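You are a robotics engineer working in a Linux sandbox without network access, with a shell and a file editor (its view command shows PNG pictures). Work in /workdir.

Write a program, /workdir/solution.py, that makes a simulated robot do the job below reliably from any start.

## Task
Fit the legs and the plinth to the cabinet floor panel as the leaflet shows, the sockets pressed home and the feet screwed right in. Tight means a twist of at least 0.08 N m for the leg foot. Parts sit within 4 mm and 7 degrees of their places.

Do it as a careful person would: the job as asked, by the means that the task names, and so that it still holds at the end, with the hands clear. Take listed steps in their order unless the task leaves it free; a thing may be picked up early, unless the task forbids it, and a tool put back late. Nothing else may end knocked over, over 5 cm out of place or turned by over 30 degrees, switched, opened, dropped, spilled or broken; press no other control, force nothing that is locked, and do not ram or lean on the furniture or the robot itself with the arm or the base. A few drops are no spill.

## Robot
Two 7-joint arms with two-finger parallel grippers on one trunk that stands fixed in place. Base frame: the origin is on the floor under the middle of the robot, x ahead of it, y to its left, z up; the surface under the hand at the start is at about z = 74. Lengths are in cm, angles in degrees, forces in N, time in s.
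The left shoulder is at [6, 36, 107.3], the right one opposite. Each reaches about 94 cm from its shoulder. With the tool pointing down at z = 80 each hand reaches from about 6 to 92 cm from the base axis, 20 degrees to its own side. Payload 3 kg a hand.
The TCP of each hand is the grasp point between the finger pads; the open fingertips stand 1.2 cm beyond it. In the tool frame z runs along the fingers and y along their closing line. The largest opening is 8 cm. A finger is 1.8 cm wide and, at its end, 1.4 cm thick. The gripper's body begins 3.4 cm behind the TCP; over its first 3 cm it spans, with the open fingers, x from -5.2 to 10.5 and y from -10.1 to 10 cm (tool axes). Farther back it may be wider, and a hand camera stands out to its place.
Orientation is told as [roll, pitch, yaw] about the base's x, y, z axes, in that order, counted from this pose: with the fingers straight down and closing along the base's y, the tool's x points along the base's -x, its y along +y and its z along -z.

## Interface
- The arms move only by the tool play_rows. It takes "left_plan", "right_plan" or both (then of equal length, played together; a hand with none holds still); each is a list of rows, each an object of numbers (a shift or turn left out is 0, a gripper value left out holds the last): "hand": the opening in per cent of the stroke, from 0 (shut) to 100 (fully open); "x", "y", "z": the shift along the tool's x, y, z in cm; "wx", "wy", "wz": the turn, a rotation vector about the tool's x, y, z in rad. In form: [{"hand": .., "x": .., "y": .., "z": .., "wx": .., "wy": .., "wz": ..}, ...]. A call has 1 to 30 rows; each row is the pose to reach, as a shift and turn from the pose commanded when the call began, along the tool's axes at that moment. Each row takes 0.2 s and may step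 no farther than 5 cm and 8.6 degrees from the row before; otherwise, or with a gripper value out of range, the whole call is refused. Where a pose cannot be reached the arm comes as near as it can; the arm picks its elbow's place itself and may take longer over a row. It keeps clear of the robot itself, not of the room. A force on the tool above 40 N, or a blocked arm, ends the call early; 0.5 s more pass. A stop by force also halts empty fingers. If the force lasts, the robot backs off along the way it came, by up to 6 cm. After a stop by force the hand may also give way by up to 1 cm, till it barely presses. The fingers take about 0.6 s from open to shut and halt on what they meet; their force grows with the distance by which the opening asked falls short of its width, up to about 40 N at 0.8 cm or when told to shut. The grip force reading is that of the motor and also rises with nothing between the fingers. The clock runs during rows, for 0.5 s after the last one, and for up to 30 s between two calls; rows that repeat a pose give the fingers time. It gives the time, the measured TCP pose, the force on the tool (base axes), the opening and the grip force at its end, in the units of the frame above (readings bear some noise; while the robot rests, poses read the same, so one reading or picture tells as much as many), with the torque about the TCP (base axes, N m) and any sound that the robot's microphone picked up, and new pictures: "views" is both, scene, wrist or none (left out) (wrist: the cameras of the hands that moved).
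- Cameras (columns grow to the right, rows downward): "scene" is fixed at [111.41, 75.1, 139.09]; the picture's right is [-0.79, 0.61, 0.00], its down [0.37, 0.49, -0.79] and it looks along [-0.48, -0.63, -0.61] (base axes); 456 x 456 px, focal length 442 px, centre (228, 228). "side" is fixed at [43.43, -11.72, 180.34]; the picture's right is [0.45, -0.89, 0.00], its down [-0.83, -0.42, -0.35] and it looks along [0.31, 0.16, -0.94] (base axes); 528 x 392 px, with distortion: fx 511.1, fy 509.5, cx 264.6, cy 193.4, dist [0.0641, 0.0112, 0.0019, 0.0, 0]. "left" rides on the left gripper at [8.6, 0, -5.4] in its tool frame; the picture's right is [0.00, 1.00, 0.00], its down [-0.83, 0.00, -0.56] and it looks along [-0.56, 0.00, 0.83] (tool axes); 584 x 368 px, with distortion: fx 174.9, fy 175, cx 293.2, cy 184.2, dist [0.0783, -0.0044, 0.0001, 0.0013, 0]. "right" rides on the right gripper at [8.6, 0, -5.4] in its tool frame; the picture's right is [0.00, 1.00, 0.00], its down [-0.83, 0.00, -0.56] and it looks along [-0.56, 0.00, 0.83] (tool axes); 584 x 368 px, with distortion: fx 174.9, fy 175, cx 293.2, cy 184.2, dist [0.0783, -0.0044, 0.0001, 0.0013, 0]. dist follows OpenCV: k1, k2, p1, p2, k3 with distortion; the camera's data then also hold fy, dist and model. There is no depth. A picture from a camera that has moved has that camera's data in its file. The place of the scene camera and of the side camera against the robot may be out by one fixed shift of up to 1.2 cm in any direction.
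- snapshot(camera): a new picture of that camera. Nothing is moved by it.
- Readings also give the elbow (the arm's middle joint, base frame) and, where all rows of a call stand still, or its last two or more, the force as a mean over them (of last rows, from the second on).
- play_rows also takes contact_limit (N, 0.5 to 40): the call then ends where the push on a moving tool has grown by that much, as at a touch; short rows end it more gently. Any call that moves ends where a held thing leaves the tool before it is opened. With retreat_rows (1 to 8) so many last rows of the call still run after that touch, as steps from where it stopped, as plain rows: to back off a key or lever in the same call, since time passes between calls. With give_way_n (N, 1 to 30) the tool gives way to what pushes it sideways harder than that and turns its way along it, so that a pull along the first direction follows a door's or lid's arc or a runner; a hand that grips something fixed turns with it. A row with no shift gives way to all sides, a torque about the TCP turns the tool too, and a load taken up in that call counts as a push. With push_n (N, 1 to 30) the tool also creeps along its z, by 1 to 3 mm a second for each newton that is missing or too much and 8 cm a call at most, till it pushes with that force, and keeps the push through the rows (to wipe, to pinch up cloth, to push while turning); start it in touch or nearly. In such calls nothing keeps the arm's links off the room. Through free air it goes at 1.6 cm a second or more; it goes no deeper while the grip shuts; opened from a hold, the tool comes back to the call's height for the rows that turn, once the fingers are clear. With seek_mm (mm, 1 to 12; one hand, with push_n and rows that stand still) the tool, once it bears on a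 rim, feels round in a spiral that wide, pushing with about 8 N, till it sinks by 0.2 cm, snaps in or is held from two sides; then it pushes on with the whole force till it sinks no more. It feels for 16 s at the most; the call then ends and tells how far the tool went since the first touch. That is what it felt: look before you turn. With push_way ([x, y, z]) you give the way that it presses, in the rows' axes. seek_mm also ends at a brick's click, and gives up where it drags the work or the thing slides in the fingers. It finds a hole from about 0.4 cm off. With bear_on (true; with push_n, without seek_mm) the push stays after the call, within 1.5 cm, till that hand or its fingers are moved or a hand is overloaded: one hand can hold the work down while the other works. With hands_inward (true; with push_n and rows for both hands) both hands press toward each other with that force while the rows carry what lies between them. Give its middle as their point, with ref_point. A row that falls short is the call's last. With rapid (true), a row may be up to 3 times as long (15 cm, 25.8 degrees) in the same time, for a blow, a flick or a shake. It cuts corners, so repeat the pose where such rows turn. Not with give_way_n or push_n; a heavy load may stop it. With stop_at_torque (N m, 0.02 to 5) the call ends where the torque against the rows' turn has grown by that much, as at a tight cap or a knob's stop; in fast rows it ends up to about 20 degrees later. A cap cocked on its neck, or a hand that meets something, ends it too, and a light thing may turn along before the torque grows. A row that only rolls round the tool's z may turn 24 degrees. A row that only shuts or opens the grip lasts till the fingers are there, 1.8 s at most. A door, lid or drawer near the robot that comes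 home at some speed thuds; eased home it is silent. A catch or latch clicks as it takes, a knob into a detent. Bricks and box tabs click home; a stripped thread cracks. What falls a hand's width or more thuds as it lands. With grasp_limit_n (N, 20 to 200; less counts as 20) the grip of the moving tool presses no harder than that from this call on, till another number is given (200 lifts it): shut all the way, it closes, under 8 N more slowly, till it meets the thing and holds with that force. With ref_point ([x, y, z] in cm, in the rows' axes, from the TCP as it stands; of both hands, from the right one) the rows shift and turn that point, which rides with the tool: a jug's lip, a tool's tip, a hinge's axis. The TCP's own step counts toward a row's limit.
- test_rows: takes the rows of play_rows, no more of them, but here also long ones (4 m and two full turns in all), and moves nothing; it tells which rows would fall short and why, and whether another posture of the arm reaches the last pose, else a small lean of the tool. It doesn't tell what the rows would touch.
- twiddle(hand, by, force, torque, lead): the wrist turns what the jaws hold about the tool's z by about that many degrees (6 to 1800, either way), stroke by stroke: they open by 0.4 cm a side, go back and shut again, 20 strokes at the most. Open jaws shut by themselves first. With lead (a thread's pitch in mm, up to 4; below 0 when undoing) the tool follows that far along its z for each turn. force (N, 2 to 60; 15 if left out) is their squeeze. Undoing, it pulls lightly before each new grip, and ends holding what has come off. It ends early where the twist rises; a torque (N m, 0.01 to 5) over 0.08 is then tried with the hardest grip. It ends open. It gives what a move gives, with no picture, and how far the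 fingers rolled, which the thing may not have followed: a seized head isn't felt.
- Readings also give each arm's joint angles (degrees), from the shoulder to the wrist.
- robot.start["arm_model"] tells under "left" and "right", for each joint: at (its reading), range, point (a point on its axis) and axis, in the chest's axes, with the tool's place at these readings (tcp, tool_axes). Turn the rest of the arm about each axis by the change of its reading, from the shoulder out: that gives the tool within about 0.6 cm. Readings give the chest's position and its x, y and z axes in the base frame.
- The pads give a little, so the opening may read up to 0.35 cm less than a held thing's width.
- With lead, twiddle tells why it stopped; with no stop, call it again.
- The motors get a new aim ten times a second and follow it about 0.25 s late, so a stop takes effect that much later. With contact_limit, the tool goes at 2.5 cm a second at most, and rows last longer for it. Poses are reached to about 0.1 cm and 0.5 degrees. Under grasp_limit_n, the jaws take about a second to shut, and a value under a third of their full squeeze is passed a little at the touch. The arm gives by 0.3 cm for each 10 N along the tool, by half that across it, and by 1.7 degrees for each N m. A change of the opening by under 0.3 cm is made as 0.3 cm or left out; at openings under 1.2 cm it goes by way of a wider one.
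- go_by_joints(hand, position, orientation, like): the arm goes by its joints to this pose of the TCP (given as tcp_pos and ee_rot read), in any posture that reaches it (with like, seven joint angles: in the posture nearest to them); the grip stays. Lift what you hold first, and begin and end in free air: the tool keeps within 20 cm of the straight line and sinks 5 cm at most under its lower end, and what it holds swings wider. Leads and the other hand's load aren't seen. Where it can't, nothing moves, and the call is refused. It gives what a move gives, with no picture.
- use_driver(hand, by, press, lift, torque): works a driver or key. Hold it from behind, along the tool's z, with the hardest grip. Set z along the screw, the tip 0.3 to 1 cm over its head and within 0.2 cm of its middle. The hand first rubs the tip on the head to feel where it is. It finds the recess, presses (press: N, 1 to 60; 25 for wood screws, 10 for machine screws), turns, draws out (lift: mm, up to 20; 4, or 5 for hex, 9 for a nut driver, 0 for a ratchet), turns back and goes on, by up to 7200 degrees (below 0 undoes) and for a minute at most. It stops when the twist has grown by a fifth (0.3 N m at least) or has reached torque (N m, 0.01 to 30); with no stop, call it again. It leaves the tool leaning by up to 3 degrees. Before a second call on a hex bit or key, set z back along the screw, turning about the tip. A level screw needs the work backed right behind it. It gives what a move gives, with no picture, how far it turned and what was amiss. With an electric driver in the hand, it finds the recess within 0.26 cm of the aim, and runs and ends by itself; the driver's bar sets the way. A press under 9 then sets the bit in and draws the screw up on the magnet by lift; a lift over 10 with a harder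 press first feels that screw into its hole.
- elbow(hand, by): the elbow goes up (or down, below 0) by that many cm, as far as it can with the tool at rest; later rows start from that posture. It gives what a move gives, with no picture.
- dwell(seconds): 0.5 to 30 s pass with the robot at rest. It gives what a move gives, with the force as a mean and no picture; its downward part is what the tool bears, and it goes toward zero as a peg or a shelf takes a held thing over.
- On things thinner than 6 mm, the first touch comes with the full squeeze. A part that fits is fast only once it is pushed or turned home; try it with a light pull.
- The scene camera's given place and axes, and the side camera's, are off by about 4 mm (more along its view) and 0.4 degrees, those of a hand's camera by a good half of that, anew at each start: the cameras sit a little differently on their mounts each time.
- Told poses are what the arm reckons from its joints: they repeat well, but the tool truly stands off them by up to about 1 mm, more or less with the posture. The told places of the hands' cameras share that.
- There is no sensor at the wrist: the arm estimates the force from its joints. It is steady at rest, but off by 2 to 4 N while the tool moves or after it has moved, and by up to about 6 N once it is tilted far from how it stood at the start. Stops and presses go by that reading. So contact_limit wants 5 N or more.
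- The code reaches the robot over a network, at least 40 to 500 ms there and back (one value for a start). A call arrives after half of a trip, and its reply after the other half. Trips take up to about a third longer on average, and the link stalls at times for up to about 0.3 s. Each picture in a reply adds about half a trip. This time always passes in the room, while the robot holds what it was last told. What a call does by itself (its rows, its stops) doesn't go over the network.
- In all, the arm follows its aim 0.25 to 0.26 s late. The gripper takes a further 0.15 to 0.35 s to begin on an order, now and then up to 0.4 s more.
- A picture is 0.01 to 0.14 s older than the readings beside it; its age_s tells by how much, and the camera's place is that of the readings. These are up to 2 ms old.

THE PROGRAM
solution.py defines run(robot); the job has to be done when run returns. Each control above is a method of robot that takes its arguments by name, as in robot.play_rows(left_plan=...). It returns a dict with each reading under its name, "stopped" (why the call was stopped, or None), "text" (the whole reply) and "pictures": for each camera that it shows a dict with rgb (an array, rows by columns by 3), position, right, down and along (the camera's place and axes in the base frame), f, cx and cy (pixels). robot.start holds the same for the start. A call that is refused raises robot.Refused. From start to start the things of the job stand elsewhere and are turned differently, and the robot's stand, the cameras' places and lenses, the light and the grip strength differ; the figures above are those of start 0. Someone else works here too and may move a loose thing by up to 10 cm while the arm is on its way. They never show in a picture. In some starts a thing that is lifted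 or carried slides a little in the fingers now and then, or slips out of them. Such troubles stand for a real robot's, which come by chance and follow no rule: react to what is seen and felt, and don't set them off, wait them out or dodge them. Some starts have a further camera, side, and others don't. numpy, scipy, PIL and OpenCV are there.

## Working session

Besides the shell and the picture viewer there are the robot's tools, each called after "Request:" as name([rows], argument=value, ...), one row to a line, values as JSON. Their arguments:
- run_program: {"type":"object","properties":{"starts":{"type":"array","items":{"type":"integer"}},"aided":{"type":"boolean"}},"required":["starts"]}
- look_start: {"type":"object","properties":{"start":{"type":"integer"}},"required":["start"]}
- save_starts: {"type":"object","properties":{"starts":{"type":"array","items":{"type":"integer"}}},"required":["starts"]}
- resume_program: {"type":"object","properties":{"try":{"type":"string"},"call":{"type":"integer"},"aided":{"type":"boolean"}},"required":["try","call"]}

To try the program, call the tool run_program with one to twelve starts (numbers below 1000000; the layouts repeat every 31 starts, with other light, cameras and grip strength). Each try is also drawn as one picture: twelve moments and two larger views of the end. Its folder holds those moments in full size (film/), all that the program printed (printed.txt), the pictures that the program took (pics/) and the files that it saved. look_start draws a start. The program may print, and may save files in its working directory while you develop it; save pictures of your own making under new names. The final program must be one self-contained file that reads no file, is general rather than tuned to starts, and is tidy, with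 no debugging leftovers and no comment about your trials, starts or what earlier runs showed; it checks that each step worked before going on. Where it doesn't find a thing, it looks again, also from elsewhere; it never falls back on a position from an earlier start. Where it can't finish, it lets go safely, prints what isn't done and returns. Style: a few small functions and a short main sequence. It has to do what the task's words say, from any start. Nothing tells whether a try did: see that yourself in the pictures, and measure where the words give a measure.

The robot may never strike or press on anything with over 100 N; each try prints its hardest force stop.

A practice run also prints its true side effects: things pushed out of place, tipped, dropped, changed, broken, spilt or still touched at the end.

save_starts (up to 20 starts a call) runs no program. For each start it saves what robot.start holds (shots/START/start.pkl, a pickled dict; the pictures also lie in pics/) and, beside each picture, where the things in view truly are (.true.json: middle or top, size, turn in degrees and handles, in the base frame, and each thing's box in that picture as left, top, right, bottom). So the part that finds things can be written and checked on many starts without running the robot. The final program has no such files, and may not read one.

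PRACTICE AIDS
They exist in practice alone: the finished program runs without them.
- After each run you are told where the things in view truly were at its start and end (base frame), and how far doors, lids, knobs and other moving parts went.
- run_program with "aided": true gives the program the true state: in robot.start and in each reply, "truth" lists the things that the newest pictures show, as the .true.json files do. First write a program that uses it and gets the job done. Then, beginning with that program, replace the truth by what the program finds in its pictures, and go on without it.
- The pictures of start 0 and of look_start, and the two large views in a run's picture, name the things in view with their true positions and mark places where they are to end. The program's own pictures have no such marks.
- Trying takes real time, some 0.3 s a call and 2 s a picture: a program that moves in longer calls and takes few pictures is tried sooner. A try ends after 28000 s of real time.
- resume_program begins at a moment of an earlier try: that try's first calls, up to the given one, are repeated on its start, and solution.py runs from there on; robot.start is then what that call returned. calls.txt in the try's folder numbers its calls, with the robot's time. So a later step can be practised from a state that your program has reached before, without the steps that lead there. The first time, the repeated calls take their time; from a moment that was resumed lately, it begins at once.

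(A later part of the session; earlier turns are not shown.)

```bash
cd /workdir; mkdir -p v; cat > t1.py <<'E'
import pickle,json,glob,numpy as np,cv2
for s in range(31):
    st=pickle.load(open(f'shots/{s}/start.pkl','rb'))
    th={}
    for f in glob.glob(f'shots/{s}/pics/*.true.json'):
        for t in json.load(open(f))['things']:
            th[(t['name'],tuple(t['centre']))]=t
    print('==',s,list(st['pictures']),st['left_tcp_pos'],st['right_tcp_pos'],st['chest position'], 'scene',st['pictures']['scene']['position'], st['pictures']['left']['f'], st['pictures']['left']['rgb'].shape)
    by={}
    for k,t in sorted(th.items()): by.setdefault(t['name'],[]).append(t)
    for n,l in by.items():
        print('  ',n,l[0]['size'],' '.join(f"({t['centre'][0]},{t['centre'][1]},{t['centre'][2]}|{t['yaw']:.0f}{'|T%d'%t['tilt'] if t['tilt'] else ''})" for t in l))
E
python3 t1.py
```

```text
== 0 ['scene', 'right', 'left', 'side'] [59.21, 36.71, 98.97] [57.42, -16.63, 102.96] [0.01, -0.01, 107.31] scene [111.41  75.1  139.09] 174.9 (368, 584, 3)
   cabinet floor panel [26.4, 29.2, 1.8] (69.9,10.8,74.9|-86)
   leg foot [5.4, 5.4, 3.5] (65.7,-24.3,76.1|-123) (67.5,-14.5,76.1|-100) (68.9,-35.0,75.8|-85|T55) (76.4,-16.1,76.1|-100)
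   leg socket [5.6, 4.4, 3.7] (64.7,41.1,77.1|-80) (66.3,32.2,77.1|-80) (72.5,42.5,77.1|-80) (74.2,33.7,77.1|-80)
   leg tube [3.2, 3.2, 11.6] (83.2,-31.6,80.2|-100) (84.3,-25.7,80.2|-100) (85.4,-19.8,80.2|-100) (86.5,-13.9,80.2|-100)
   plinth [26.4, 2.5, 14.5] (72.7,49.7,83.6|10)
   plinth clip [4.1, 5.8, 1.4] (81.3,44.1,77.1|-80) (82.9,35.3,77.1|-80)
== 1 ['scene', 'right', 'left', 'side'] [48.65, 33.03, 100.25] [64.42, -25.73, 107.66] [-0.01, 0.0, 107.29] scene [ 53.44  83.33 144.86] 174.9 (368, 584, 3)
   cabinet floor panel [26.4, 29.2, 1.8] (74.0,13.0,74.9|-90)
   leg foot [5.4, 5.4, 3.5] (65.9,-29.0,75.8|-109|T55) (66.3,-9.1,76.1|-88) (66.6,-19.1,76.1|-88) (75.3,-8.9,76.1|-88)
   leg socket [5.6, 4.4, 3.7] (63.4,35.1,77.1|-96) (64.3,44.1,77.1|-96) (71.3,34.3,77.1|-96) (72.3,43.2,77.1|-96)
   leg tube [3.2, 3.2, 11.6] (84.7,-4.6,80.2|-88) (84.9,-10.6,80.2|-88) (85.0,-16.6,80.2|-88) (85.2,-22.6,80.2|-88)
   plinth [26.4, 2.5, 14.5] (74.5,50.1,83.6|-6)
   plinth clip [4.1, 5.8, 1.4] (80.1,33.4,77.1|-96) (81.1,42.3,77.1|-96)
== 2 ['scene', 'right', 'left', 'side'] [58.27, 25.52, 98.23] [55.57, -23.66, 100.32] [0.0, -0.0, 107.29] scene [ 88.48 -66.4  145.36] 174.9 (368, 584, 3)
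   cabinet floor panel [26.4, 29.2, 1.8] (72.1,10.7,74.9|-90)
   leg foot [5.4, 5.4, 3.5] (66.6,-25.4,76.1|-95) (67.4,-15.5,76.1|-95) (69.5,-35.7,75.8|-169|T55) (76.4,-16.2,76.1|-95)
   leg socket [5.6, 4.4, 3.7] (61.2,33.2,77.1|-94) (61.9,42.2,77.1|-94) (69.2,32.6,77.1|-94) (69.9,41.6,77.1|-94)
   leg tube [3.2, 3.2, 11.6] (84.7,-30.9,80.2|-95) (85.2,-24.9,80.2|-95) (85.7,-18.9,80.2|-95) (86.2,-12.9,80.2|-95)
   plinth [26.4, 2.5, 14.5] (71.9,48.6,83.6|-4)
   plinth clip [4.1, 5.8, 1.4] (78.1,32.0,77.1|-94) (78.7,41.0,77.1|-94)
== 3 ['scene', 'right', 'left', 'side'] [53.34, 30.16, 98.44] [65.73, -22.35, 105.98] [0.0, 0.0, 107.29] scene [ 29.96  83.75 187.34] 174.9 (368, 584, 3)
   cabinet floor panel [26.4, 29.2, 1.8] (73.6,11.0,74.9|-90)
   leg foot [5.4, 5.4, 3.5] (64.5,-25.5,76.1|-90) (64.5,-15.5,76.1|-90) (73.5,-15.5,76.1|-90) (75.4,-34.6,75.8|160|T1)
   leg socket [5.6, 4.4, 3.7] (64.6,32.2,77.1|-94) (65.3,41.1,77.1|-94) (72.6,31.6,77.1|-94) (73.3,40.6,77.1|-94)
   leg tube [3.2, 3.2, 11.6] (83.0,-29.5,80.2|-90) (83.0,-23.5,80.2|-90) (83.0,-17.5,80.2|-90) (83.0,-11.5,80.2|-90)
   plinth [26.4, 2.5, 14.5] (75.3,47.5,83.6|-4)
   plinth clip [4.1, 5.8, 1.4] (81.5,30.9,77.1|-94) (82.1,39.9,77.1|-94)
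== 4 ['scene', 'right', 'left', 'side'] [63.78, 22.96, 102.11] [52.05, -14.98, 100.4] [-0.01, -0.0, 107.3] scene [125.14  45.61 195.45] 174.9 (368, 584, 3)
   cabinet floor panel [26.4, 29.2, 1.8] (71.7,7.1,74.9|-89)
   leg foot [5.4, 5.4, 3.5] (56.3,-11.8,75.8|-126|T55) (64.5,-25.5,76.1|-90) (72.9,-34.5,75.8|-170|T2) (73.5,-15.5,76.1|-90)
   leg socket [5.6, 4.4, 3.7] (62.9,37.4,77.1|-83) (63.9,28.5,77.1|-83) (70.8,38.3,77.1|-83) (71.9,29.4,77.1|-83)
   leg tube [3.2, 3.2, 11.6] (83.0,-29.5,80.2|-90) (83.0,-23.5,80.2|-90) (83.0,-17.5,80.2|-90) (83.0,-11.5,80.2|-90)
   plinth [26.4, 2.5, 14.5] (71.5,45.6,83.6|7)
   plinth clip [4.1, 5.8, 1.4] (79.6,39.4,77.1|-83) (80.7,30.4,77.1|-83)
== 5 ['scene', 'right', 'left', 'side'] [53.49, 34.68, 102.59] [62.68, -15.01, 108.32] [-0.0, -0.01, 107.31] scene [ 80.78 -60.19 148.77] 174.9 (368, 584, 3)
   cabinet floor panel [26.4, 29.2, 1.8] (72.5,13.9,74.9|-93)
   leg foot [5.4, 5.4, 3.5] (65.7,-19.6,76.1|-91) (66.0,-9.6,76.1|-91) (70.3,-29.5,75.7|2) (75.0,-9.8,76.1|-91)
   leg socket [5.6, 4.4, 3.7] (63.2,37.6,77.1|-96) (64.3,46.6,77.1|-96) (71.2,36.7,77.1|-96) (72.2,45.7,77.1|-96)
   leg tube [3.2, 3.2, 11.6] (84.1,-24.0,80.2|-91) (84.3,-18.0,80.2|-91) (84.4,-12.0,80.2|-91) (84.6,-6.0,80.2|-91)
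   plinth [26.4, 2.5, 14.5] (74.5,52.5,83.6|-6)
   plinth clip [4.1, 5.8, 1.4] (80.0,35.7,77.1|-96) (81.0,44.7,77.1|-96)
== 6 ['scene', 'right', 'left', 'side'] [53.19, 30.35, 106.9] [61.27, -28.76, 106.97] [0.0, 0.0, 107.29] scene [119.56 -83.67 166.75] 174.9 (368, 584, 3)
   cabinet floor panel [26.4, 29.2, 1.8] (74.1,9.7,74.9|-85)
   leg foot [5.4, 5.4, 3.5] (65.7,-13.8,76.1|-102) (66.3,-33.9,75.7|137) (74.5,-15.7,76.1|-102) (75.9,-35.0,75.8|70|T4)
   leg socket [5.6, 4.4, 3.7] (64.8,32.3,77.1|-91) (65.0,41.3,77.1|-91) (72.8,32.2,77.1|-91) (73.0,41.2,77.1|-91)
   leg tube [3.2, 3.2, 11.6] (80.9,-31.4,80.2|-102) (82.2,-25.5,80.2|-102) (84.7,-13.8,80.2|-102) (88.4,-32.8,79.8|-127)
   plinth [26.4, 2.5, 14.5] (74.6,48.2,83.6|-1)
   plinth clip [4.1, 5.8, 1.4] (81.7,32.0,77.1|-91) (81.8,41.0,77.1|-91)
== 7 ['scene', 'right', 'left', 'side'] [62.29, 24.62, 98.67] [57.43, -21.83, 98.01] [0.0, 0.01, 107.3] scene [135.39  42.04 143.65] 174.9 (368, 584, 3)
   cabinet floor panel [26.4, 29.2, 1.8] (72.0,8.6,74.9|-91)
   leg foot [5.4, 5.4, 3.5] (63.6,-17.1,76.1|-81) (65.3,-27.0,76.1|-81) (72.5,-15.7,76.1|-81) (72.9,-35.6,75.8|-2|T55)
   leg socket [5.6, 4.4, 3.7] (64.7,32.5,77.1|-96) (65.6,41.5,77.1|-96) (72.7,31.7,77.1|-96) (73.6,40.7,77.1|-96)
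   leg tube [3.2, 3.2, 11.6] (81.3,-10.2,80.2|-81) (82.2,-16.1,80.2|-81) (83.2,-22.0,80.2|-81) (84.2,-28.0,80.2|-81)
   plinth [26.4, 2.5, 14.5] (75.8,47.6,83.6|-6)
   plinth clip [4.1, 5.8, 1.4] (81.5,30.8,77.1|-96) (82.4,39.8,77.1|-96)
== 8 ['scene', 'right', 'left', 'side'] [49.47, 20.61, 98.59] [57.59, -24.12, 101.73] [0.0, 0.0, 107.31] scene [ 52.23  84.25 144.05] 174.9 (368, 584, 3)
   cabinet floor panel [26.4, 29.2, 1.8] (69.2,7.0,74.9|-92)
   leg foot [5.4, 5.4, 3.5] (66.6,-15.8,76.1|-90) (73.2,-35.2,75.8|-140|T55) (75.6,-25.8,76.1|-90) (75.6,-15.8,76.1|-90)
   leg socket [5.6, 4.4, 3.7] (60.4,35.6,77.1|-106) (62.9,44.3,77.1|-106) (68.0,33.4,77.1|-106) (70.6,42.0,77.1|-106)
   leg tube [3.2, 3.2, 11.6] (85.0,-11.7,80.2|-90) (85.1,-23.7,80.2|-90) (85.1,-17.7,80.2|-90) (85.2,-29.7,80.2|-90)
   plinth [26.4, 2.5, 14.5] (74.0,48.4,83.6|-16)
   plinth clip [4.1, 5.8, 1.4] (76.5,30.9,77.1|-106) (79.1,39.5,77.1|-106)
== 9 ['scene', 'right', 'left', 'side'] [52.29, 26.69, 107.57] [51.79, -26.49, 106.85] [-0.0, -0.0, 107.29] scene [ 80.58  56.93 163.76] 174.9 (368, 584, 3)
   cabinet floor panel [26.4, 29.2, 1.8] (73.8,7.3,74.9|-94)
   leg foot [5.4, 5.4, 3.5] (63.5,-33.5,75.8|78|T4) (64.9,-25.3,76.1|-95) (65.7,-15.3,76.1|-95) (74.7,-16.1,76.1|-95)
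   leg socket [5.6, 4.4, 3.7] (59.7,29.5,77.1|-95) (60.5,38.5,77.1|-95) (67.7,28.9,77.1|-95) (68.4,37.8,77.1|-95)
   leg tube [3.2, 3.2, 11.6] (83.0,-30.8,80.2|-95) (83.5,-24.9,80.2|-95) (84.0,-18.9,80.2|-95) (84.5,-12.9,80.2|-95)
   plinth [26.4, 2.5, 14.5] (70.5,44.8,83.6|-5)
   plinth clip [4.1, 5.8, 1.4] (76.5,28.1,77.1|-95) (77.3,37.1,77.1|-95)
== 10 ['scene', 'right', 'left', 'side'] [60.97, 27.77, 102.55] [58.99, -28.35, 99.9] [0.0, -0.01, 107.29] scene [ 73.6  -64.64 151.48] 174.9 (368, 584, 3)
   cabinet floor panel [26.4, 29.2, 1.8] (72.6,9.5,74.9|-92)
   leg foot [5.4, 5.4, 3.5] (63.3,-15.6,76.1|-86) (64.1,-34.6,75.8|-9|T2) (72.2,-14.9,76.1|-86) (73.4,-34.7,75.8|-12|T55)
   leg socket [5.6, 4.4, 3.7] (63.8,39.6,77.1|-89) (63.9,30.6,77.1|-89) (71.8,39.7,77.1|-89) (71.9,30.7,77.1|-89)
   leg tube [3.2, 3.2, 11.6] (81.4,-10.3,80.2|-86) (81.9,-16.3,80.2|-86) (82.3,-22.2,80.2|-86) (82.7,-28.2,80.2|-86)
   plinth [26.4, 2.5, 14.5] (73.2,46.8,83.6|1)
   plinth clip [4.1, 5.8, 1.4] (80.7,39.7,77.1|-89) (80.8,30.7,77.1|-89)
== 11 ['scene', 'right', 'left', 'side'] [51.45, 26.85, 105.18] [59.76, -22.66, 102.9] [-0.01, -0.02, 107.28] scene [ 50.39  58.83 163.69] 174.9 (368, 584, 3)
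   cabinet floor panel [26.4, 29.2, 1.8] (73.4,7.1,74.9|-89)
   leg foot [5.4, 5.4, 3.5] (66.2,-16.6,76.1|-90) (74.3,-34.6,75.8|35|T5) (75.1,-26.7,76.1|-90) (75.2,-16.7,76.1|-90)
   leg socket [5.6, 4.4, 3.7] (64.4,29.9,77.1|-90) (64.4,38.9,77.1|-90) (72.4,29.9,77.1|-90) (72.4,38.9,77.1|-90)
   leg tube [3.2, 3.2, 11.6] (84.6,-30.8,80.2|-90) (84.6,-24.8,80.2|-90) (84.7,-18.8,80.2|-90) (84.7,-12.8,80.2|-90)
   plinth [26.4, 2.5, 14.5] (73.9,46.0,83.6|0)
   plinth clip [4.1, 5.8, 1.4] (81.2,29.8,77.1|-90) (81.3,38.8,77.1|-90)
== 12 ['scene', 'right', 'left', 'side'] [55.94, 32.75, 104.76] [56.37, -25.87, 100.29] [0.01, 0.01, 107.31] scene [ 80.43  61.4  160.1 ] 174.9 (368, 584, 3)
   cabinet floor panel [26.4, 29.2, 1.8] (71.2,7.4,74.9|-94)
   leg foot [5.4, 5.4, 3.5] (63.9,-15.9,76.1|-90) (64.6,-35.2,75.8|-85|T54) (72.9,-25.9,76.1|-90) (72.9,-15.9,76.1|-90)
   leg socket [5.6, 4.4, 3.7] (59.3,29.5,77.1|-92) (59.5,38.5,77.1|-92) (67.3,29.3,77.1|-92) (67.5,38.3,77.1|-92)
   leg tube [3.2, 3.2, 11.6] (82.4,-29.9,80.2|-90) (82.4,-23.9,80.2|-90) (82.4,-17.9,80.2|-90) (82.4,-11.9,80.2|-90)
   plinth [26.4, 2.5, 14.5] (69.3,45.3,83.6|-2)
   plinth clip [4.1, 5.8, 1.4] (76.1,29.0,77.1|-92) (76.4,38.0,77.1|-92)
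== 13 ['scene', 'right', 'left', 'side'] [52.15, 24.91, 105.42] [52.19, -11.29, 106.44] [-0.01, 0.01, 107.29] scene [ 97.2  -49.52 160.89] 174.9 (368, 584, 3)
   cabinet floor panel [26.4, 29.2, 1.8] (74.0,14.0,74.9|-96)
   leg foot [5.4, 5.4, 3.5] (63.9,-9.5,76.1|-89) (71.9,-34.2,75.7|-91) (72.9,-9.3,76.1|-89) (73.1,-19.3,76.1|-89)
   leg socket [5.6, 4.4, 3.7] (63.0,40.5,77.1|-100) (64.5,49.4,77.1|-100) (70.9,39.2,77.1|-100) (72.4,48.0,77.1|-100)
   leg tube [3.2, 3.2, 11.6] (82.3,-5.1,80.2|-89) (82.4,-11.1,80.2|-89) (82.6,-17.1,80.2|-89) (82.7,-23.1,80.2|-89)
   plinth [26.4, 2.5, 14.5] (75.1,54.8,83.6|-10)
   plinth clip [4.1, 5.8, 1.4] (79.7,37.7,77.1|-99) (81.2,46.6,77.1|-100)
== 14 ['scene', 'right', 'left', 'side'] [52.3, 22.82, 105.06] [37.43, -63.85, 100.94] [-0.01, -0.01, 107.3] scene [ 34.37 -68.6  174.56] 174.9 (368, 584, 3)
   cabinet floor panel [26.4, 29.2, 1.8] (69.4,8.0,74.9|-93)
   leg foot [5.4, 5.4, 3.5] (66.2,-25.2,76.1|-91) (66.3,-15.2,76.1|-91) (75.3,-15.4,76.1|-91) (75.6,-34.0,75.8|-176|T4)
   leg socket [5.6, 4.4, 3.7] (65.5,30.6,77.1|-92) (65.7,39.6,77.1|-92) (73.5,30.4,77.1|-92) (73.7,39.4,77.1|-92)
   leg tube [3.2, 3.2, 11.6] (84.6,-29.5,80.2|-91) (84.7,-23.5,80.2|-91) (84.8,-17.5,80.2|-91) (84.9,-11.5,80.2|-91)
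   plinth [26.4, 2.5, 14.5] (75.4,46.4,83.6|-2)
   plinth clip [4.1, 5.8, 1.4] (82.3,30.1,77.1|-92) (82.6,39.1,77.1|-92)
== 15 ['scene', 'right', 'left', 'side'] [61.18, 31.15, 98.58] [62.39, -19.44, 102.46] [0.01, -0.01, 107.29] scene [ 39.82  50.37 166.1 ] 174.9 (368, 584, 3)
   cabinet floor panel [26.4, 29.2, 1.8] (74.0,8.0,74.9|-90)
   leg foot [5.4, 5.4, 3.5] (64.5,-15.5,76.1|-90) (69.3,-34.1,75.8|131|T4) (73.5,-25.5,76.1|-90) (73.5,-15.5,76.1|-90)
   leg socket [5.6, 4.4, 3.7] (63.7,37.5,77.1|-88) (64.0,28.5,77.1|-88) (71.7,37.8,77.1|-88) (72.0,28.8,77.1|-88)
   leg tube [3.2, 3.2, 11.6] (83.0,-29.5,80.2|-90) (83.0,-23.5,80.2|-90) (83.0,-17.5,80.2|-90) (83.0,-11.5,80.2|-90)
   plinth [26.4, 2.5, 14.5] (73.0,44.9,83.6|2)
   plinth clip [4.1, 5.8, 1.4] (80.6,38.0,77.1|-88) (80.9,29.0,77.1|-88)
== 16 ['scene', 'right', 'left', 'side'] [60.54, 32.44, 107.26] [50.99, -21.13, 102.85] [-0.01, 0.0, 107.29] scene [118.12 -17.93 162.89] 174.9 (368, 584, 3)
   cabinet floor panel [26.4, 29.2, 1.8] (74.0,13.0,74.9|-90)
   leg foot [5.4, 5.4, 3.5] (63.7,-29.8,75.8|170|T55) (64.8,-10.3,76.1|-89) (73.8,-10.1,76.1|-89) (74.0,-20.1,76.1|-89)
   leg socket [5.6, 4.4, 3.7] (63.3,35.2,77.1|-96) (64.3,44.1,77.1|-96) (71.3,34.3,77.1|-96) (72.3,43.2,77.1|-96)
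   leg tube [3.2, 3.2, 11.6] (83.2,-5.9,80.2|-89) (83.3,-11.9,80.2|-89) (83.4,-17.9,80.2|-89) (83.6,-23.8,80.2|-89)
   plinth [26.4, 2.5, 14.5] (74.5,50.1,83.6|-6)
   plinth clip [4.1, 5.8, 1.4] (80.1,33.3,77.1|-96) (81.1,42.2,77.1|-96)
== 17 ['scene', 'right', 'left', 'side'] [44.23, 74.32, 100.0] [53.17, -23.27, 108.53] [-0.01, 0.01, 107.31] scene [ 86.27 -69.82 144.01] 174.9 (368, 584, 3)
   cabinet floor panel [26.4, 29.2, 1.8] (71.2,8.1,74.9|-88)
   leg foot [5.4, 5.4, 3.5] (64.8,-33.7,75.8|8|T5) (66.8,-15.9,76.1|-94) (75.2,-26.4,76.1|-94) (75.8,-16.4,76.1|-94)
   leg socket [5.6, 4.4, 3.7] (65.1,38.0,77.1|-82) (66.3,29.1,77.1|-82) (73.0,39.1,77.1|-82) (74.2,30.2,77.1|-82)
   leg tube [3.2, 3.2, 11.6] (84.4,-31.0,80.2|-94) (84.8,-25.0,80.2|-94) (85.2,-19.0,80.2|-94) (85.6,-13.1,80.2|-94)
   plinth [26.4, 2.5, 14.5] (73.5,46.3,83.6|8)
   plinth clip [4.1, 5.8, 1.4] (81.8,40.3,77.1|-82) (83.0,31.4,77.1|-82)
== 18 ['scene', 'right', 'left', 'side'] [63.02, 25.08, 104.7] [37.85, -63.32, 102.61] [0.0, -0.01, 107.31] scene [ 38.89 -75.09 170.55] 174.9 (368, 584, 3)
   cabinet floor panel [26.4, 29.2, 1.8] (71.3,7.1,74.9|-87)
   leg foot [5.4, 5.4, 3.5] (63.5,-16.0,76.1|-89) (69.5,-33.8,75.8|18|T5) (72.5,-15.9,76.1|-89) (72.7,-25.9,76.1|-89)
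   leg socket [5.6, 4.4, 3.7] (67.4,40.5,77.1|-88) (67.7,31.5,77.1|-88) (75.4,40.7,77.1|-88) (75.7,31.7,77.1|-88)
   leg tube [3.2, 3.2, 11.6] (81.9,-11.7,80.2|-89) (82.1,-17.7,80.2|-89) (82.2,-23.7,80.2|-89) (82.3,-29.7,80.2|-89)
   plinth [26.4, 2.5, 14.5] (76.8,47.8,83.6|2)
   plinth clip [4.1, 5.8, 1.4] (84.3,40.9,77.1|-89) (84.6,31.9,77.1|-88)
== 19 ['scene', 'right', 'left', 'side'] [57.23, 21.33, 103.29] [54.82, -26.97, 104.31] [-0.0, -0.01, 107.29] scene [133.02  35.18 155.1 ] 174.9 (368, 584, 3)
   cabinet floor panel [26.4, 29.2, 1.8] (74.0,9.2,74.9|-101)
   leg foot [5.4, 5.4, 3.5] (65.0,-16.6,76.1|-86) (65.8,-26.6,76.1|-86) (74.0,-16.0,76.1|-86) (74.6,-35.7,75.8|-138|T55)
   leg socket [5.6, 4.4, 3.7] (64.1,36.2,77.1|-100) (65.6,45.0,77.1|-100) (72.0,34.8,77.1|-100) (73.5,43.6,77.1|-100)
   leg tube [3.2, 3.2, 11.6] (83.2,-11.3,80.2|-86) (83.6,-17.3,80.2|-86) (84.1,-23.2,80.2|-86) (84.5,-29.2,80.2|-86)
   plinth [26.4, 2.5, 14.5] (76.2,50.4,83.6|-10)
   plinth clip [4.1, 5.8, 1.4] (80.7,33.2,77.1|-100) (82.2,42.1,77.1|-100)
== 20 ['scene', 'right', 'left', 'side'] [53.33, 21.99, 99.08] [49.44, -16.87, 107.12] [-0.02, -0.0, 107.3] scene [ 63.9   66.68 164.39] 174.9 (368, 584, 3)
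   cabinet floor panel [26.4, 29.2, 1.8] (72.5,10.4,74.9|-84)
   leg foot [5.4, 5.4, 3.5] (64.8,-15.8,76.1|-89) (73.8,-15.6,76.1|-89) (74.0,-25.6,76.1|-89) (75.2,-34.3,75.8|-155|T4)
   leg socket [5.6, 4.4, 3.7] (65.1,42.2,77.1|-87) (65.5,33.2,77.1|-87) (73.1,42.6,77.1|-87) (73.5,33.6,77.1|-87)
   leg tube [3.2, 3.2, 11.6] (83.2,-11.4,80.2|-89) (83.4,-17.4,80.2|-89) (83.5,-23.4,80.2|-89) (83.6,-29.4,80.2|-89)
   plinth [26.4, 2.5, 14.5] (74.2,49.7,83.6|3)
   plinth clip [4.1, 5.8, 1.4] (81.9,43.0,77.1|-87) (82.4,34.0,77.1|-87)
== 21 ['scene', 'right', 'left', 'side'] [54.93, 24.67, 102.91] [57.44, -15.63, 104.51] [0.01, 0.01, 107.29] scene [ 95.52 -33.27 167.23] 174.9 (368, 584, 3)
   cabinet floor panel [26.4, 29.2, 1.8] (72.4,9.3,74.9|-95)
   leg foot [5.4, 5.4, 3.5] (62.9,-18.8,76.1|-81) (64.5,-28.6,76.1|-81) (71.8,-17.3,76.1|-81) (73.3,-27.2,76.1|-81)
   leg socket [5.6, 4.4, 3.7] (65.3,33.8,77.1|-92) (65.6,42.8,77.1|-92) (73.3,33.6,77.1|-92) (73.6,42.6,77.1|-92)
   leg tube [3.2, 3.2, 11.6] (80.5,-11.9,80.2|-81) (81.5,-17.8,80.2|-81) (82.4,-23.7,80.2|-81) (83.4,-29.7,80.2|-81)
   plinth [26.4, 2.5, 14.5] (75.4,49.6,83.6|-2)
   plinth clip [4.1, 5.8, 1.4] (82.2,33.2,77.1|-92) (82.5,42.2,77.1|-92)
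== 22 ['scene', 'right', 'left', 'side'] [55.51, 33.63, 100.67] [52.27, -21.06, 107.26] [-0.0, 0.02, 107.29] scene [ 59.85 -57.66 149.34] 174.9 (368, 584, 3)
   cabinet floor panel [26.4, 29.2, 1.8] (72.7,11.9,74.9|-90)
   leg foot [5.4, 5.4, 3.5] (64.5,-18.2,76.1|-81) (66.1,-28.1,76.1|-81) (73.4,-16.9,76.1|-81) (75.0,-26.7,76.1|-81)
   leg socket [5.6, 4.4, 3.7] (59.8,42.0,77.1|-89) (59.9,33.0,77.1|-89) (67.8,42.1,77.1|-89) (67.9,33.1,77.1|-89)
   leg tube [3.2, 3.2, 11.6] (82.2,-11.5,80.2|-81) (83.1,-17.4,80.2|-81) (84.0,-23.3,80.2|-81) (85.0,-29.2,80.2|-81)
   plinth [26.4, 2.5, 14.5] (69.2,49.2,83.6|1)
   plinth clip [4.1, 5.8, 1.4] (76.7,42.2,77.1|-89) (76.8,33.2,77.1|-89)
== 23 ['scene', 'right', 'left', 'side'] [56.48, 30.42, 99.86] [56.37, -24.04, 103.05] [0.01, -0.0, 107.31] scene [ 78.64 -59.15 157.72] 174.9 (368, 584, 3)
   cabinet floor panel [26.4, 29.2, 1.8] (73.8,8.2,74.9|-90)
   leg foot [5.4, 5.4, 3.5] (64.2,-35.1,75.8|-58|T54) (65.5,-15.6,76.1|-96) (73.3,-26.5,76.1|-96) (74.4,-16.6,76.1|-96)
   leg socket [5.6, 4.4, 3.7] (63.2,31.1,77.1|-98) (64.5,40.0,77.1|-98) (71.1,30.0,77.1|-98) (72.4,38.9,77.1|-98)
   leg tube [3.2, 3.2, 11.6] (82.3,-31.6,80.2|-96) (83.0,-25.6,80.2|-96) (83.6,-19.7,80.2|-96) (84.3,-13.7,80.2|-96)
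   plinth [26.4, 2.5, 14.5] (74.9,45.7,83.6|-8)
   plinth clip [4.1, 5.8, 1.4] (79.9,28.7,77.1|-98) (81.2,37.6,77.1|-98)
== 24 ['scene', 'right', 'left', 'side'] [60.58, 30.4, 97.95] [51.92, -20.44, 102.25] [0.01, 0.01, 107.3] scene [ 78.22 -55.05 159.29] 174.9 (368, 584, 3)
   cabinet floor panel [26.4, 29.2, 1.8] (72.7,14.1,74.9|-88)
   leg foot [5.4, 5.4, 3.5] (64.2,-10.3,76.1|-89) (64.4,-20.3,76.1|-89) (73.2,-10.2,76.1|-89) (75.7,-29.5,75.7|54)
   leg socket [5.6, 4.4, 3.7] (63.1,41.2,77.1|-106) (65.5,49.9,77.1|-106) (70.8,39.1,77.1|-106) (73.2,47.7,77.1|-106)
   leg tube [3.2, 3.2, 11.6] (82.7,-6.1,80.2|-89) (82.8,-18.1,80.2|-89) (82.8,-12.1,80.2|-89) (82.9,-24.1,80.2|-89)
   plinth [26.4, 2.5, 14.5] (76.6,54.1,83.6|-16)
   plinth clip [4.1, 5.8, 1.4] (79.4,36.7,77.1|-106) (81.8,45.3,77.1|-106)
== 25 ['scene', 'right', 'left', 'side'] [44.46, 26.91, 107.44] [65.64, -21.63, 108.56] [-0.0, 0.0, 107.31] scene [ 48.44  69.4  161.27] 174.9 (368, 584, 3)
   cabinet floor panel [26.4, 29.2, 1.8] (69.4,17.5,74.9|-90)
   leg foot [5.4, 5.4, 3.5] (66.9,-15.7,76.1|-91) (67.1,-5.7,76.1|-91) (75.9,-15.9,76.1|-91) (76.1,-5.9,76.1|-91)
   leg socket [5.6, 4.4, 3.7] (60.0,49.5,77.1|-88) (60.4,40.5,77.1|-88) (68.0,49.8,77.1|-88) (68.4,40.8,77.1|-88)
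   leg tube [3.2, 3.2, 11.6] (85.3,-20.1,80.2|-91) (85.4,-14.1,80.2|-91) (85.5,-8.1,80.2|-91) (85.6,-2.1,80.2|-91)
   plinth [26.4, 2.5, 14.5] (69.2,57.0,83.6|2)
   plinth clip [4.1, 5.8, 1.4] (76.9,50.2,77.1|-88) (77.2,41.2,77.1|-88)
== 26 ['scene', 'right', 'left', 'side'] [53.99, 38.75, 108.51] [64.75, -15.79, 108.89] [-0.0, -0.0, 107.3] scene [ 14.01  78.4  134.99] 174.9 (368, 584, 3)
   cabinet floor panel [26.4, 29.2, 1.8] (72.6,19.0,74.9|-91)
   leg foot [5.4, 5.4, 3.5] (65.2,-14.0,76.1|-92) (65.6,-4.0,76.1|-92) (74.2,-14.4,76.1|-92) (74.6,-4.4,76.1|-92)
   leg socket [5.6, 4.4, 3.7] (60.7,43.5,77.1|-101) (62.5,52.3,77.1|-101) (68.6,41.9,77.1|-101) (70.3,50.7,77.1|-101)
   leg tube [3.2, 3.2, 11.6] (83.5,-18.8,80.2|-92) (83.7,-12.8,80.2|-92) (84.0,-6.8,80.2|-92) (84.2,-0.8,80.2|-92)
   plinth [26.4, 2.5, 14.5] (73.2,57.4,83.6|-11)
   plinth clip [4.1, 5.8, 1.4] (77.3,40.2,77.1|-101) (79.0,49.0,77.1|-101)
== 27 ['scene', 'right', 'left', 'side'] [57.37, 33.44, 108.89] [53.31, -23.1, 98.03] [-0.0, 0.02, 107.3] scene [ 95.07 -39.53 160.87] 174.9 (368, 584, 3)
   cabinet floor panel [26.4, 29.2, 1.8] (71.1,7.0,74.9|-89)
   leg foot [5.4, 5.4, 3.5] (66.1,-15.5,76.1|-89) (66.2,-25.5,76.1|-89) (75.1,-15.4,76.1|-89) (75.2,-25.4,76.1|-89)
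   leg socket [5.6, 4.4, 3.7] (64.7,29.0,77.1|-92) (65.0,38.0,77.1|-92) (72.7,28.7,77.1|-92) (73.0,37.7,77.1|-92)
   leg tube [3.2, 3.2, 11.6] (84.5,-11.3,80.2|-89) (84.6,-23.3,80.2|-89) (84.6,-17.3,80.2|-89) (84.7,-29.3,80.2|-89)
   plinth [26.4, 2.5, 14.5] (74.7,44.7,83.6|-2)
   plinth clip [4.1, 5.8, 1.4] (81.6,28.4,77.1|-92) (81.9,37.4,77.1|-92)
== 28 ['scene', 'right', 'left', 'side'] [51.85, 25.01, 107.3] [62.52, -27.43, 105.03] [-0.02, 0.01, 107.31] scene [ 44.01  81.61 140.98] 174.9 (368, 584, 3)
   cabinet floor panel [26.4, 29.2, 1.8] (74.0,8.0,74.9|-90)
   leg foot [5.4, 5.4, 3.5] (64.5,-14.3,76.1|-93) (71.7,-34.7,75.8|-14|T55) (72.9,-24.8,76.1|-93) (73.5,-14.8,76.1|-93)
   leg socket [5.6, 4.4, 3.7] (62.1,31.6,77.1|-99) (63.5,40.5,77.1|-99) (70.0,30.4,77.1|-99) (71.4,39.2,77.1|-99)
   leg tube [3.2, 3.2, 11.6] (82.1,-29.3,80.2|-93) (82.5,-23.3,80.2|-93) (82.8,-17.3,80.2|-93) (83.2,-11.3,80.2|-93)
   plinth [26.4, 2.5, 14.5] (74.0,46.0,83.6|-9)
   plinth clip [4.1, 5.8, 1.4] (78.7,29.0,77.1|-99) (80.1,37.8,77.1|-99)
== 29 ['scene', 'right', 'left', 'side'] [53.85, 30.49, 98.36] [53.68, -17.36, 99.23] [0.01, 0.0, 107.3] scene [ 48.07 -50.8  159.45] 174.9 (368, 584, 3)
   cabinet floor panel [26.4, 29.2, 1.8] (72.4,15.2,74.9|-99)
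   leg foot [5.4, 5.4, 3.5] (64.8,-28.7,75.8|-17|T4) (66.3,-10.5,76.1|-90) (75.2,-20.6,76.1|-90) (75.3,-10.6,76.1|-90)
   leg socket [5.6, 4.4, 3.7] (67.2,38.1,77.1|-89) (67.2,47.1,77.1|-89) (75.2,38.1,77.1|-89) (75.2,47.1,77.1|-89)
   leg tube [3.2, 3.2, 11.6] (84.6,-24.7,80.2|-90) (84.7,-18.7,80.2|-90) (84.7,-12.7,80.2|-90) (84.8,-6.7,80.2|-90)
   plinth [26.4, 2.5, 14.5] (76.6,54.2,83.6|1)
   plinth clip [4.1, 5.8, 1.4] (84.0,47.2,77.1|-89) (84.1,38.2,77.1|-89)
== 30 ['scene', 'right', 'left', 'side'] [52.97, 27.65, 106.76] [57.33, -17.72, 108.24] [-0.01, 0.01, 107.3] scene [116.3  -49.81 140.34] 174.9 (368, 584, 3)
   cabinet floor panel [26.4, 29.2, 1.8] (69.5,9.1,74.9|-90)
   leg foot [5.4, 5.4, 3.5] (64.4,-33.4,75.8|-99|T5) (64.5,-15.5,76.1|-90) (73.5,-25.5,76.1|-90) (73.5,-15.5,76.1|-90)
   leg socket [5.6, 4.4, 3.7] (59.8,39.2,77.1|-83) (60.9,30.3,77.1|-83) (67.8,40.2,77.1|-83) (68.8,31.2,77.1|-83)
   leg tube [3.2, 3.2, 11.6] (83.0,-29.5,80.2|-90) (83.0,-23.5,80.2|-90) (83.0,-17.5,80.2|-90) (83.0,-11.5,80.2|-90)
   plinth [26.4, 2.5, 14.5] (68.4,47.4,83.6|7)
   plinth clip [4.1, 5.8, 1.4] (76.6,41.2,77.1|-83) (77.6,32.3,77.1|-83)
```

```bash
cd /workdir; python3 -c "
import cv2,numpy as np,os
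im=cv2.imread('shots/0/pics/000_side.png')
cv2.imwrite('v/a.png',cv2.resize(im[0:200,200:430],None,fx=5,fy=5,interpolation=cv2.INTER_CUBIC))
for k in range(2):
  ims=[cv2.resize(cv2.imread(f'shots/{s}/pics/000_scene.png'),(400,400)) for s in range(k*16,min(31,k*16+16))]
  while len(ims)<16: ims.append(ims[0]*0)
  cv2.imwrite(f'v/sc{k}.png',np.vstack([np.hstack(ims[i*4:i*4+4]) for i in range(4)]))
"
```

```text
(no output)
```

View /workdir/v/a.png

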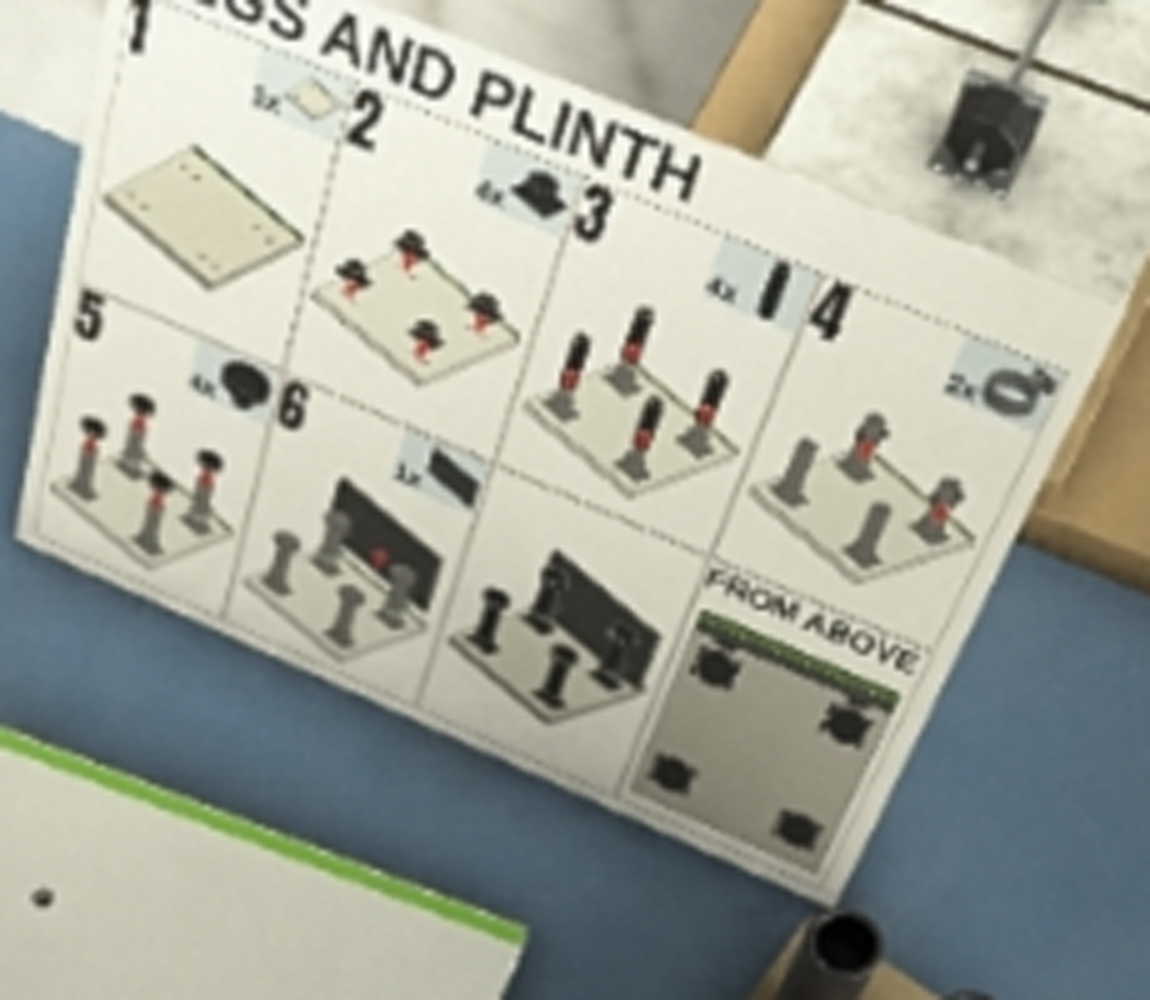

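View /workdir/v/sc0.png

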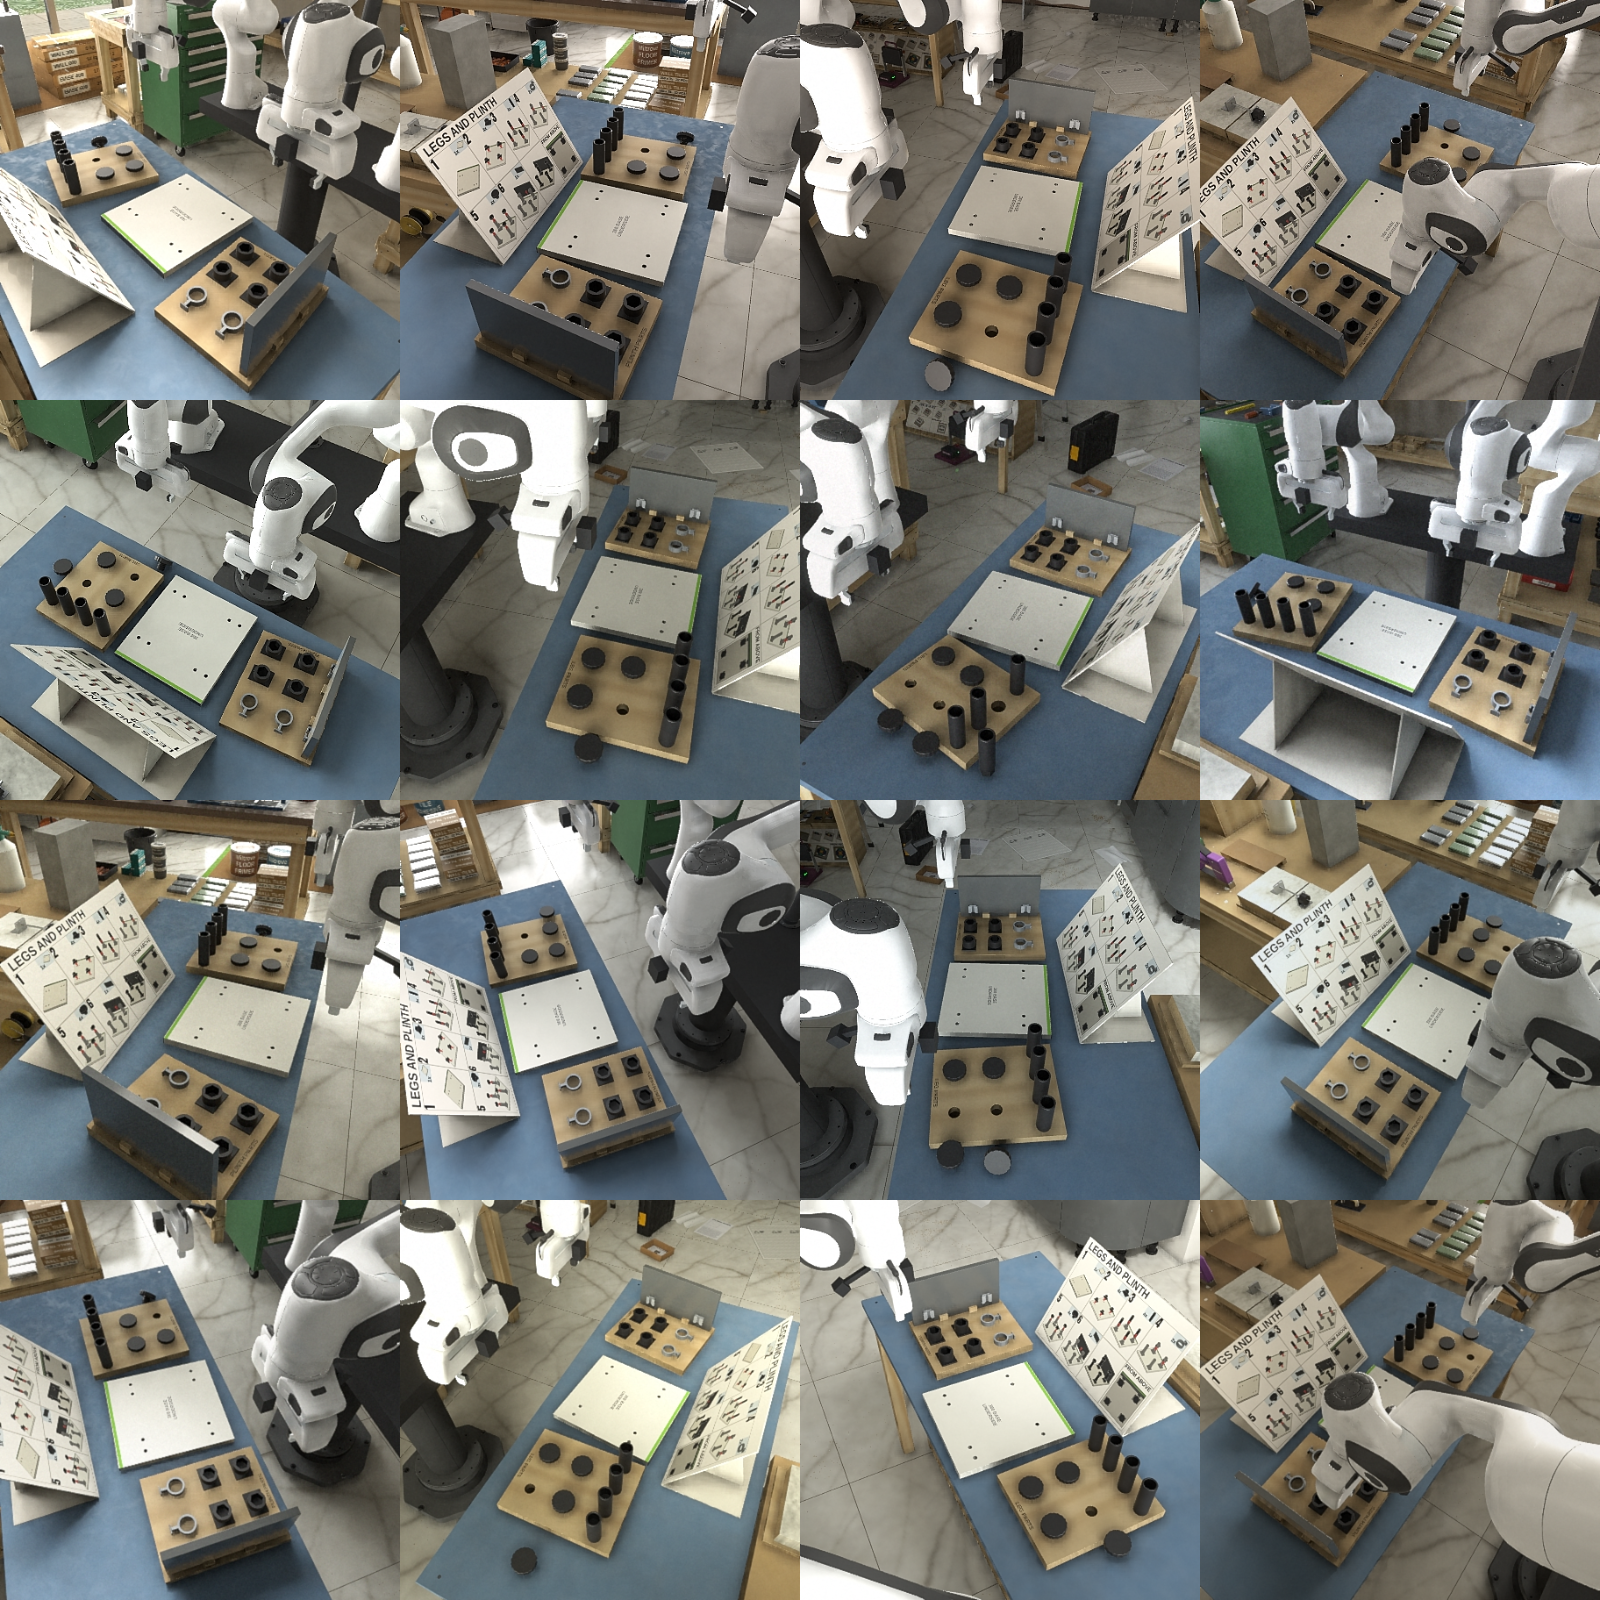

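```bash
cd /workdir; cat > base.py <<'E'
import numpy as np, cv2, pickle, json
from scipy.spatial.transform import Rotation as Rot
R0 = np.diag([-1., 1., -1.])
def ori(yaw=0, pitch=0, roll=0):
    return Rot.from_euler('xyz', [roll, pitch, yaw], degrees=True).as_matrix() @ R0
class Bot:
    def __init__(s, robot):
        s.r = robot; s.last = robot.start; s.n = 0
    def pose(s, h):
        e = s.last[h + '_ee_rot']
        return np.array(s.last[h + '_tcp_pos'], float), ori(e[2], e[1], e[0])
    def rows(s, h, p, R=None, step=4.0, turn=8.0, hand=None, n=None):
        p0, Ra = s.pose(h)
        R = Ra if R is None else R
        d = Ra.T @ (np.array(p, float) - p0); w = Rot.from_matrix(Ra.T @ R).as_rotvec()
        n = n or max(1, int(np.ceil(max(np.linalg.norm(d) / step, np.degrees(np.linalg.norm(w)) / turn))))
        out = []
        for k in range(1, n + 1):
            r = dict(zip(['x', 'y', 'z', 'wx', 'wy', 'wz'], map(float, np.r_[d, w] * k / n)))
            if hand is not None: r['hand'] = hand
            out.append(r)
        return out
    def play(s, h, rows, **kw):
        s.last = s.r.play_rows(**{h + '_plan': rows}, **kw)
        s.show(h); return s.last
    def show(s, h):
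        l = s.last
        print(f"t{l['time_s']}", h, l[h + '_tcp_pos'], l[h + '_ee_rot'], 'F', l[h + '_ft_force'], 'T', l[h + '_wrist_torque'], 'w', l[h + '_gripper_width'], l[h + '_finger_force'], l['stopped'], {k: v for k, v in l.items() if not k.startswith(('left_', 'right_', 'chest', 'time_s', 'text', 'pictures', 'stopped', 'truth'))})
    def move(s, h, p, R=None, step=4.0, turn=8.0, hand=None, n=None, **kw):
        while True:
            rows = s.rows(h, p, R, step, turn, hand, n)
            s.play(h, rows[:30], **kw)
            if len(rows) <= 30 or s.last['stopped']: return s.last
    def grip(s, h, v, **kw):
        return s.play(h, [{'hand': v}] * 2, **kw)
    def snap(s, cam, name):
        r = s.r.snapshot(camera=cam)
        pic = r['pictures'][cam]
        cv2.imwrite(f'{name}.png', pic['rgb'][..., ::-1])
        pickle.dump({k: v for k, v in r.items()}, open(f'{name}.pkl', 'wb'))
        return r
E
cat > e1.py <<'E'
def run(robot):
    b = Bot(robot)
    print(robot.start.keys())
    b.move('left', [59, 45, 102], ori(0))
    b.move('right', [72, 10, 100], ori(0, -25)); r=b.snap('right', 'leaf0'); print(r.keys(), r['text'])
    b.move('right', [82, 14, 96], ori(0, -25)); b.snap('right', 'leaf1')
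    b.move('right', [82, 2, 96], ori(0, -25)); b.snap('right', 'leaf2')
    b.move('right', [70, 10, 95], ori(0, 25)); b.snap('right', 'panel0')
    b.move('right', [70, 10, 85], ori(0, 0)); b.snap('right', 'panel1')
    b.move('right', [65, -25, 95], ori(0, 0))
    b.move('right', [68, -20, 82], ori(0, 0)); b.snap('right', 'feet0')
    b.move('right', [68.9, -35, 80], ori(0, 0)); b.snap('right', 'feet1')
    b.move('right', [68.9, -35, 92], ori(0, 0))
    b.move('right', [85, -20, 90], ori(0, 0)); b.snap('right', 'tube0')
    b.move('right', [85, -20, 90], ori(0, 25)); b.snap('right', 'tube1')
    b.move('right', [60, -25, 100], ori(0, 0))
    b.move('left', [66.3, 32.2, 100], ori(10))
    b.move('left', [66.3, 32.2, 82], ori(10)); b.snap('left', 'sock0')
    b.move('left', [82.9, 35.3, 81], ori(10)); b.snap('left', 'clip0')
    b.move('left', [75, 33, 100], ori(10))
    b.move('left', [72, 38, 100], ori(100))
    b.move('left', [72, 38, 86], ori(100)); b.snap('left', 'pl0')
    b.move('left', [65, 41, 84], ori(100)); b.snap('left', 'pl1')
    b.move('left', [81, 44, 82], ori(100)); b.snap('left', 'pl2')
    print(b.last['text'])
    b.move('left', [72, 38, 100], ori(100))
E
cat base.py e1.py > solution.py
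```

```text
(no output)
```

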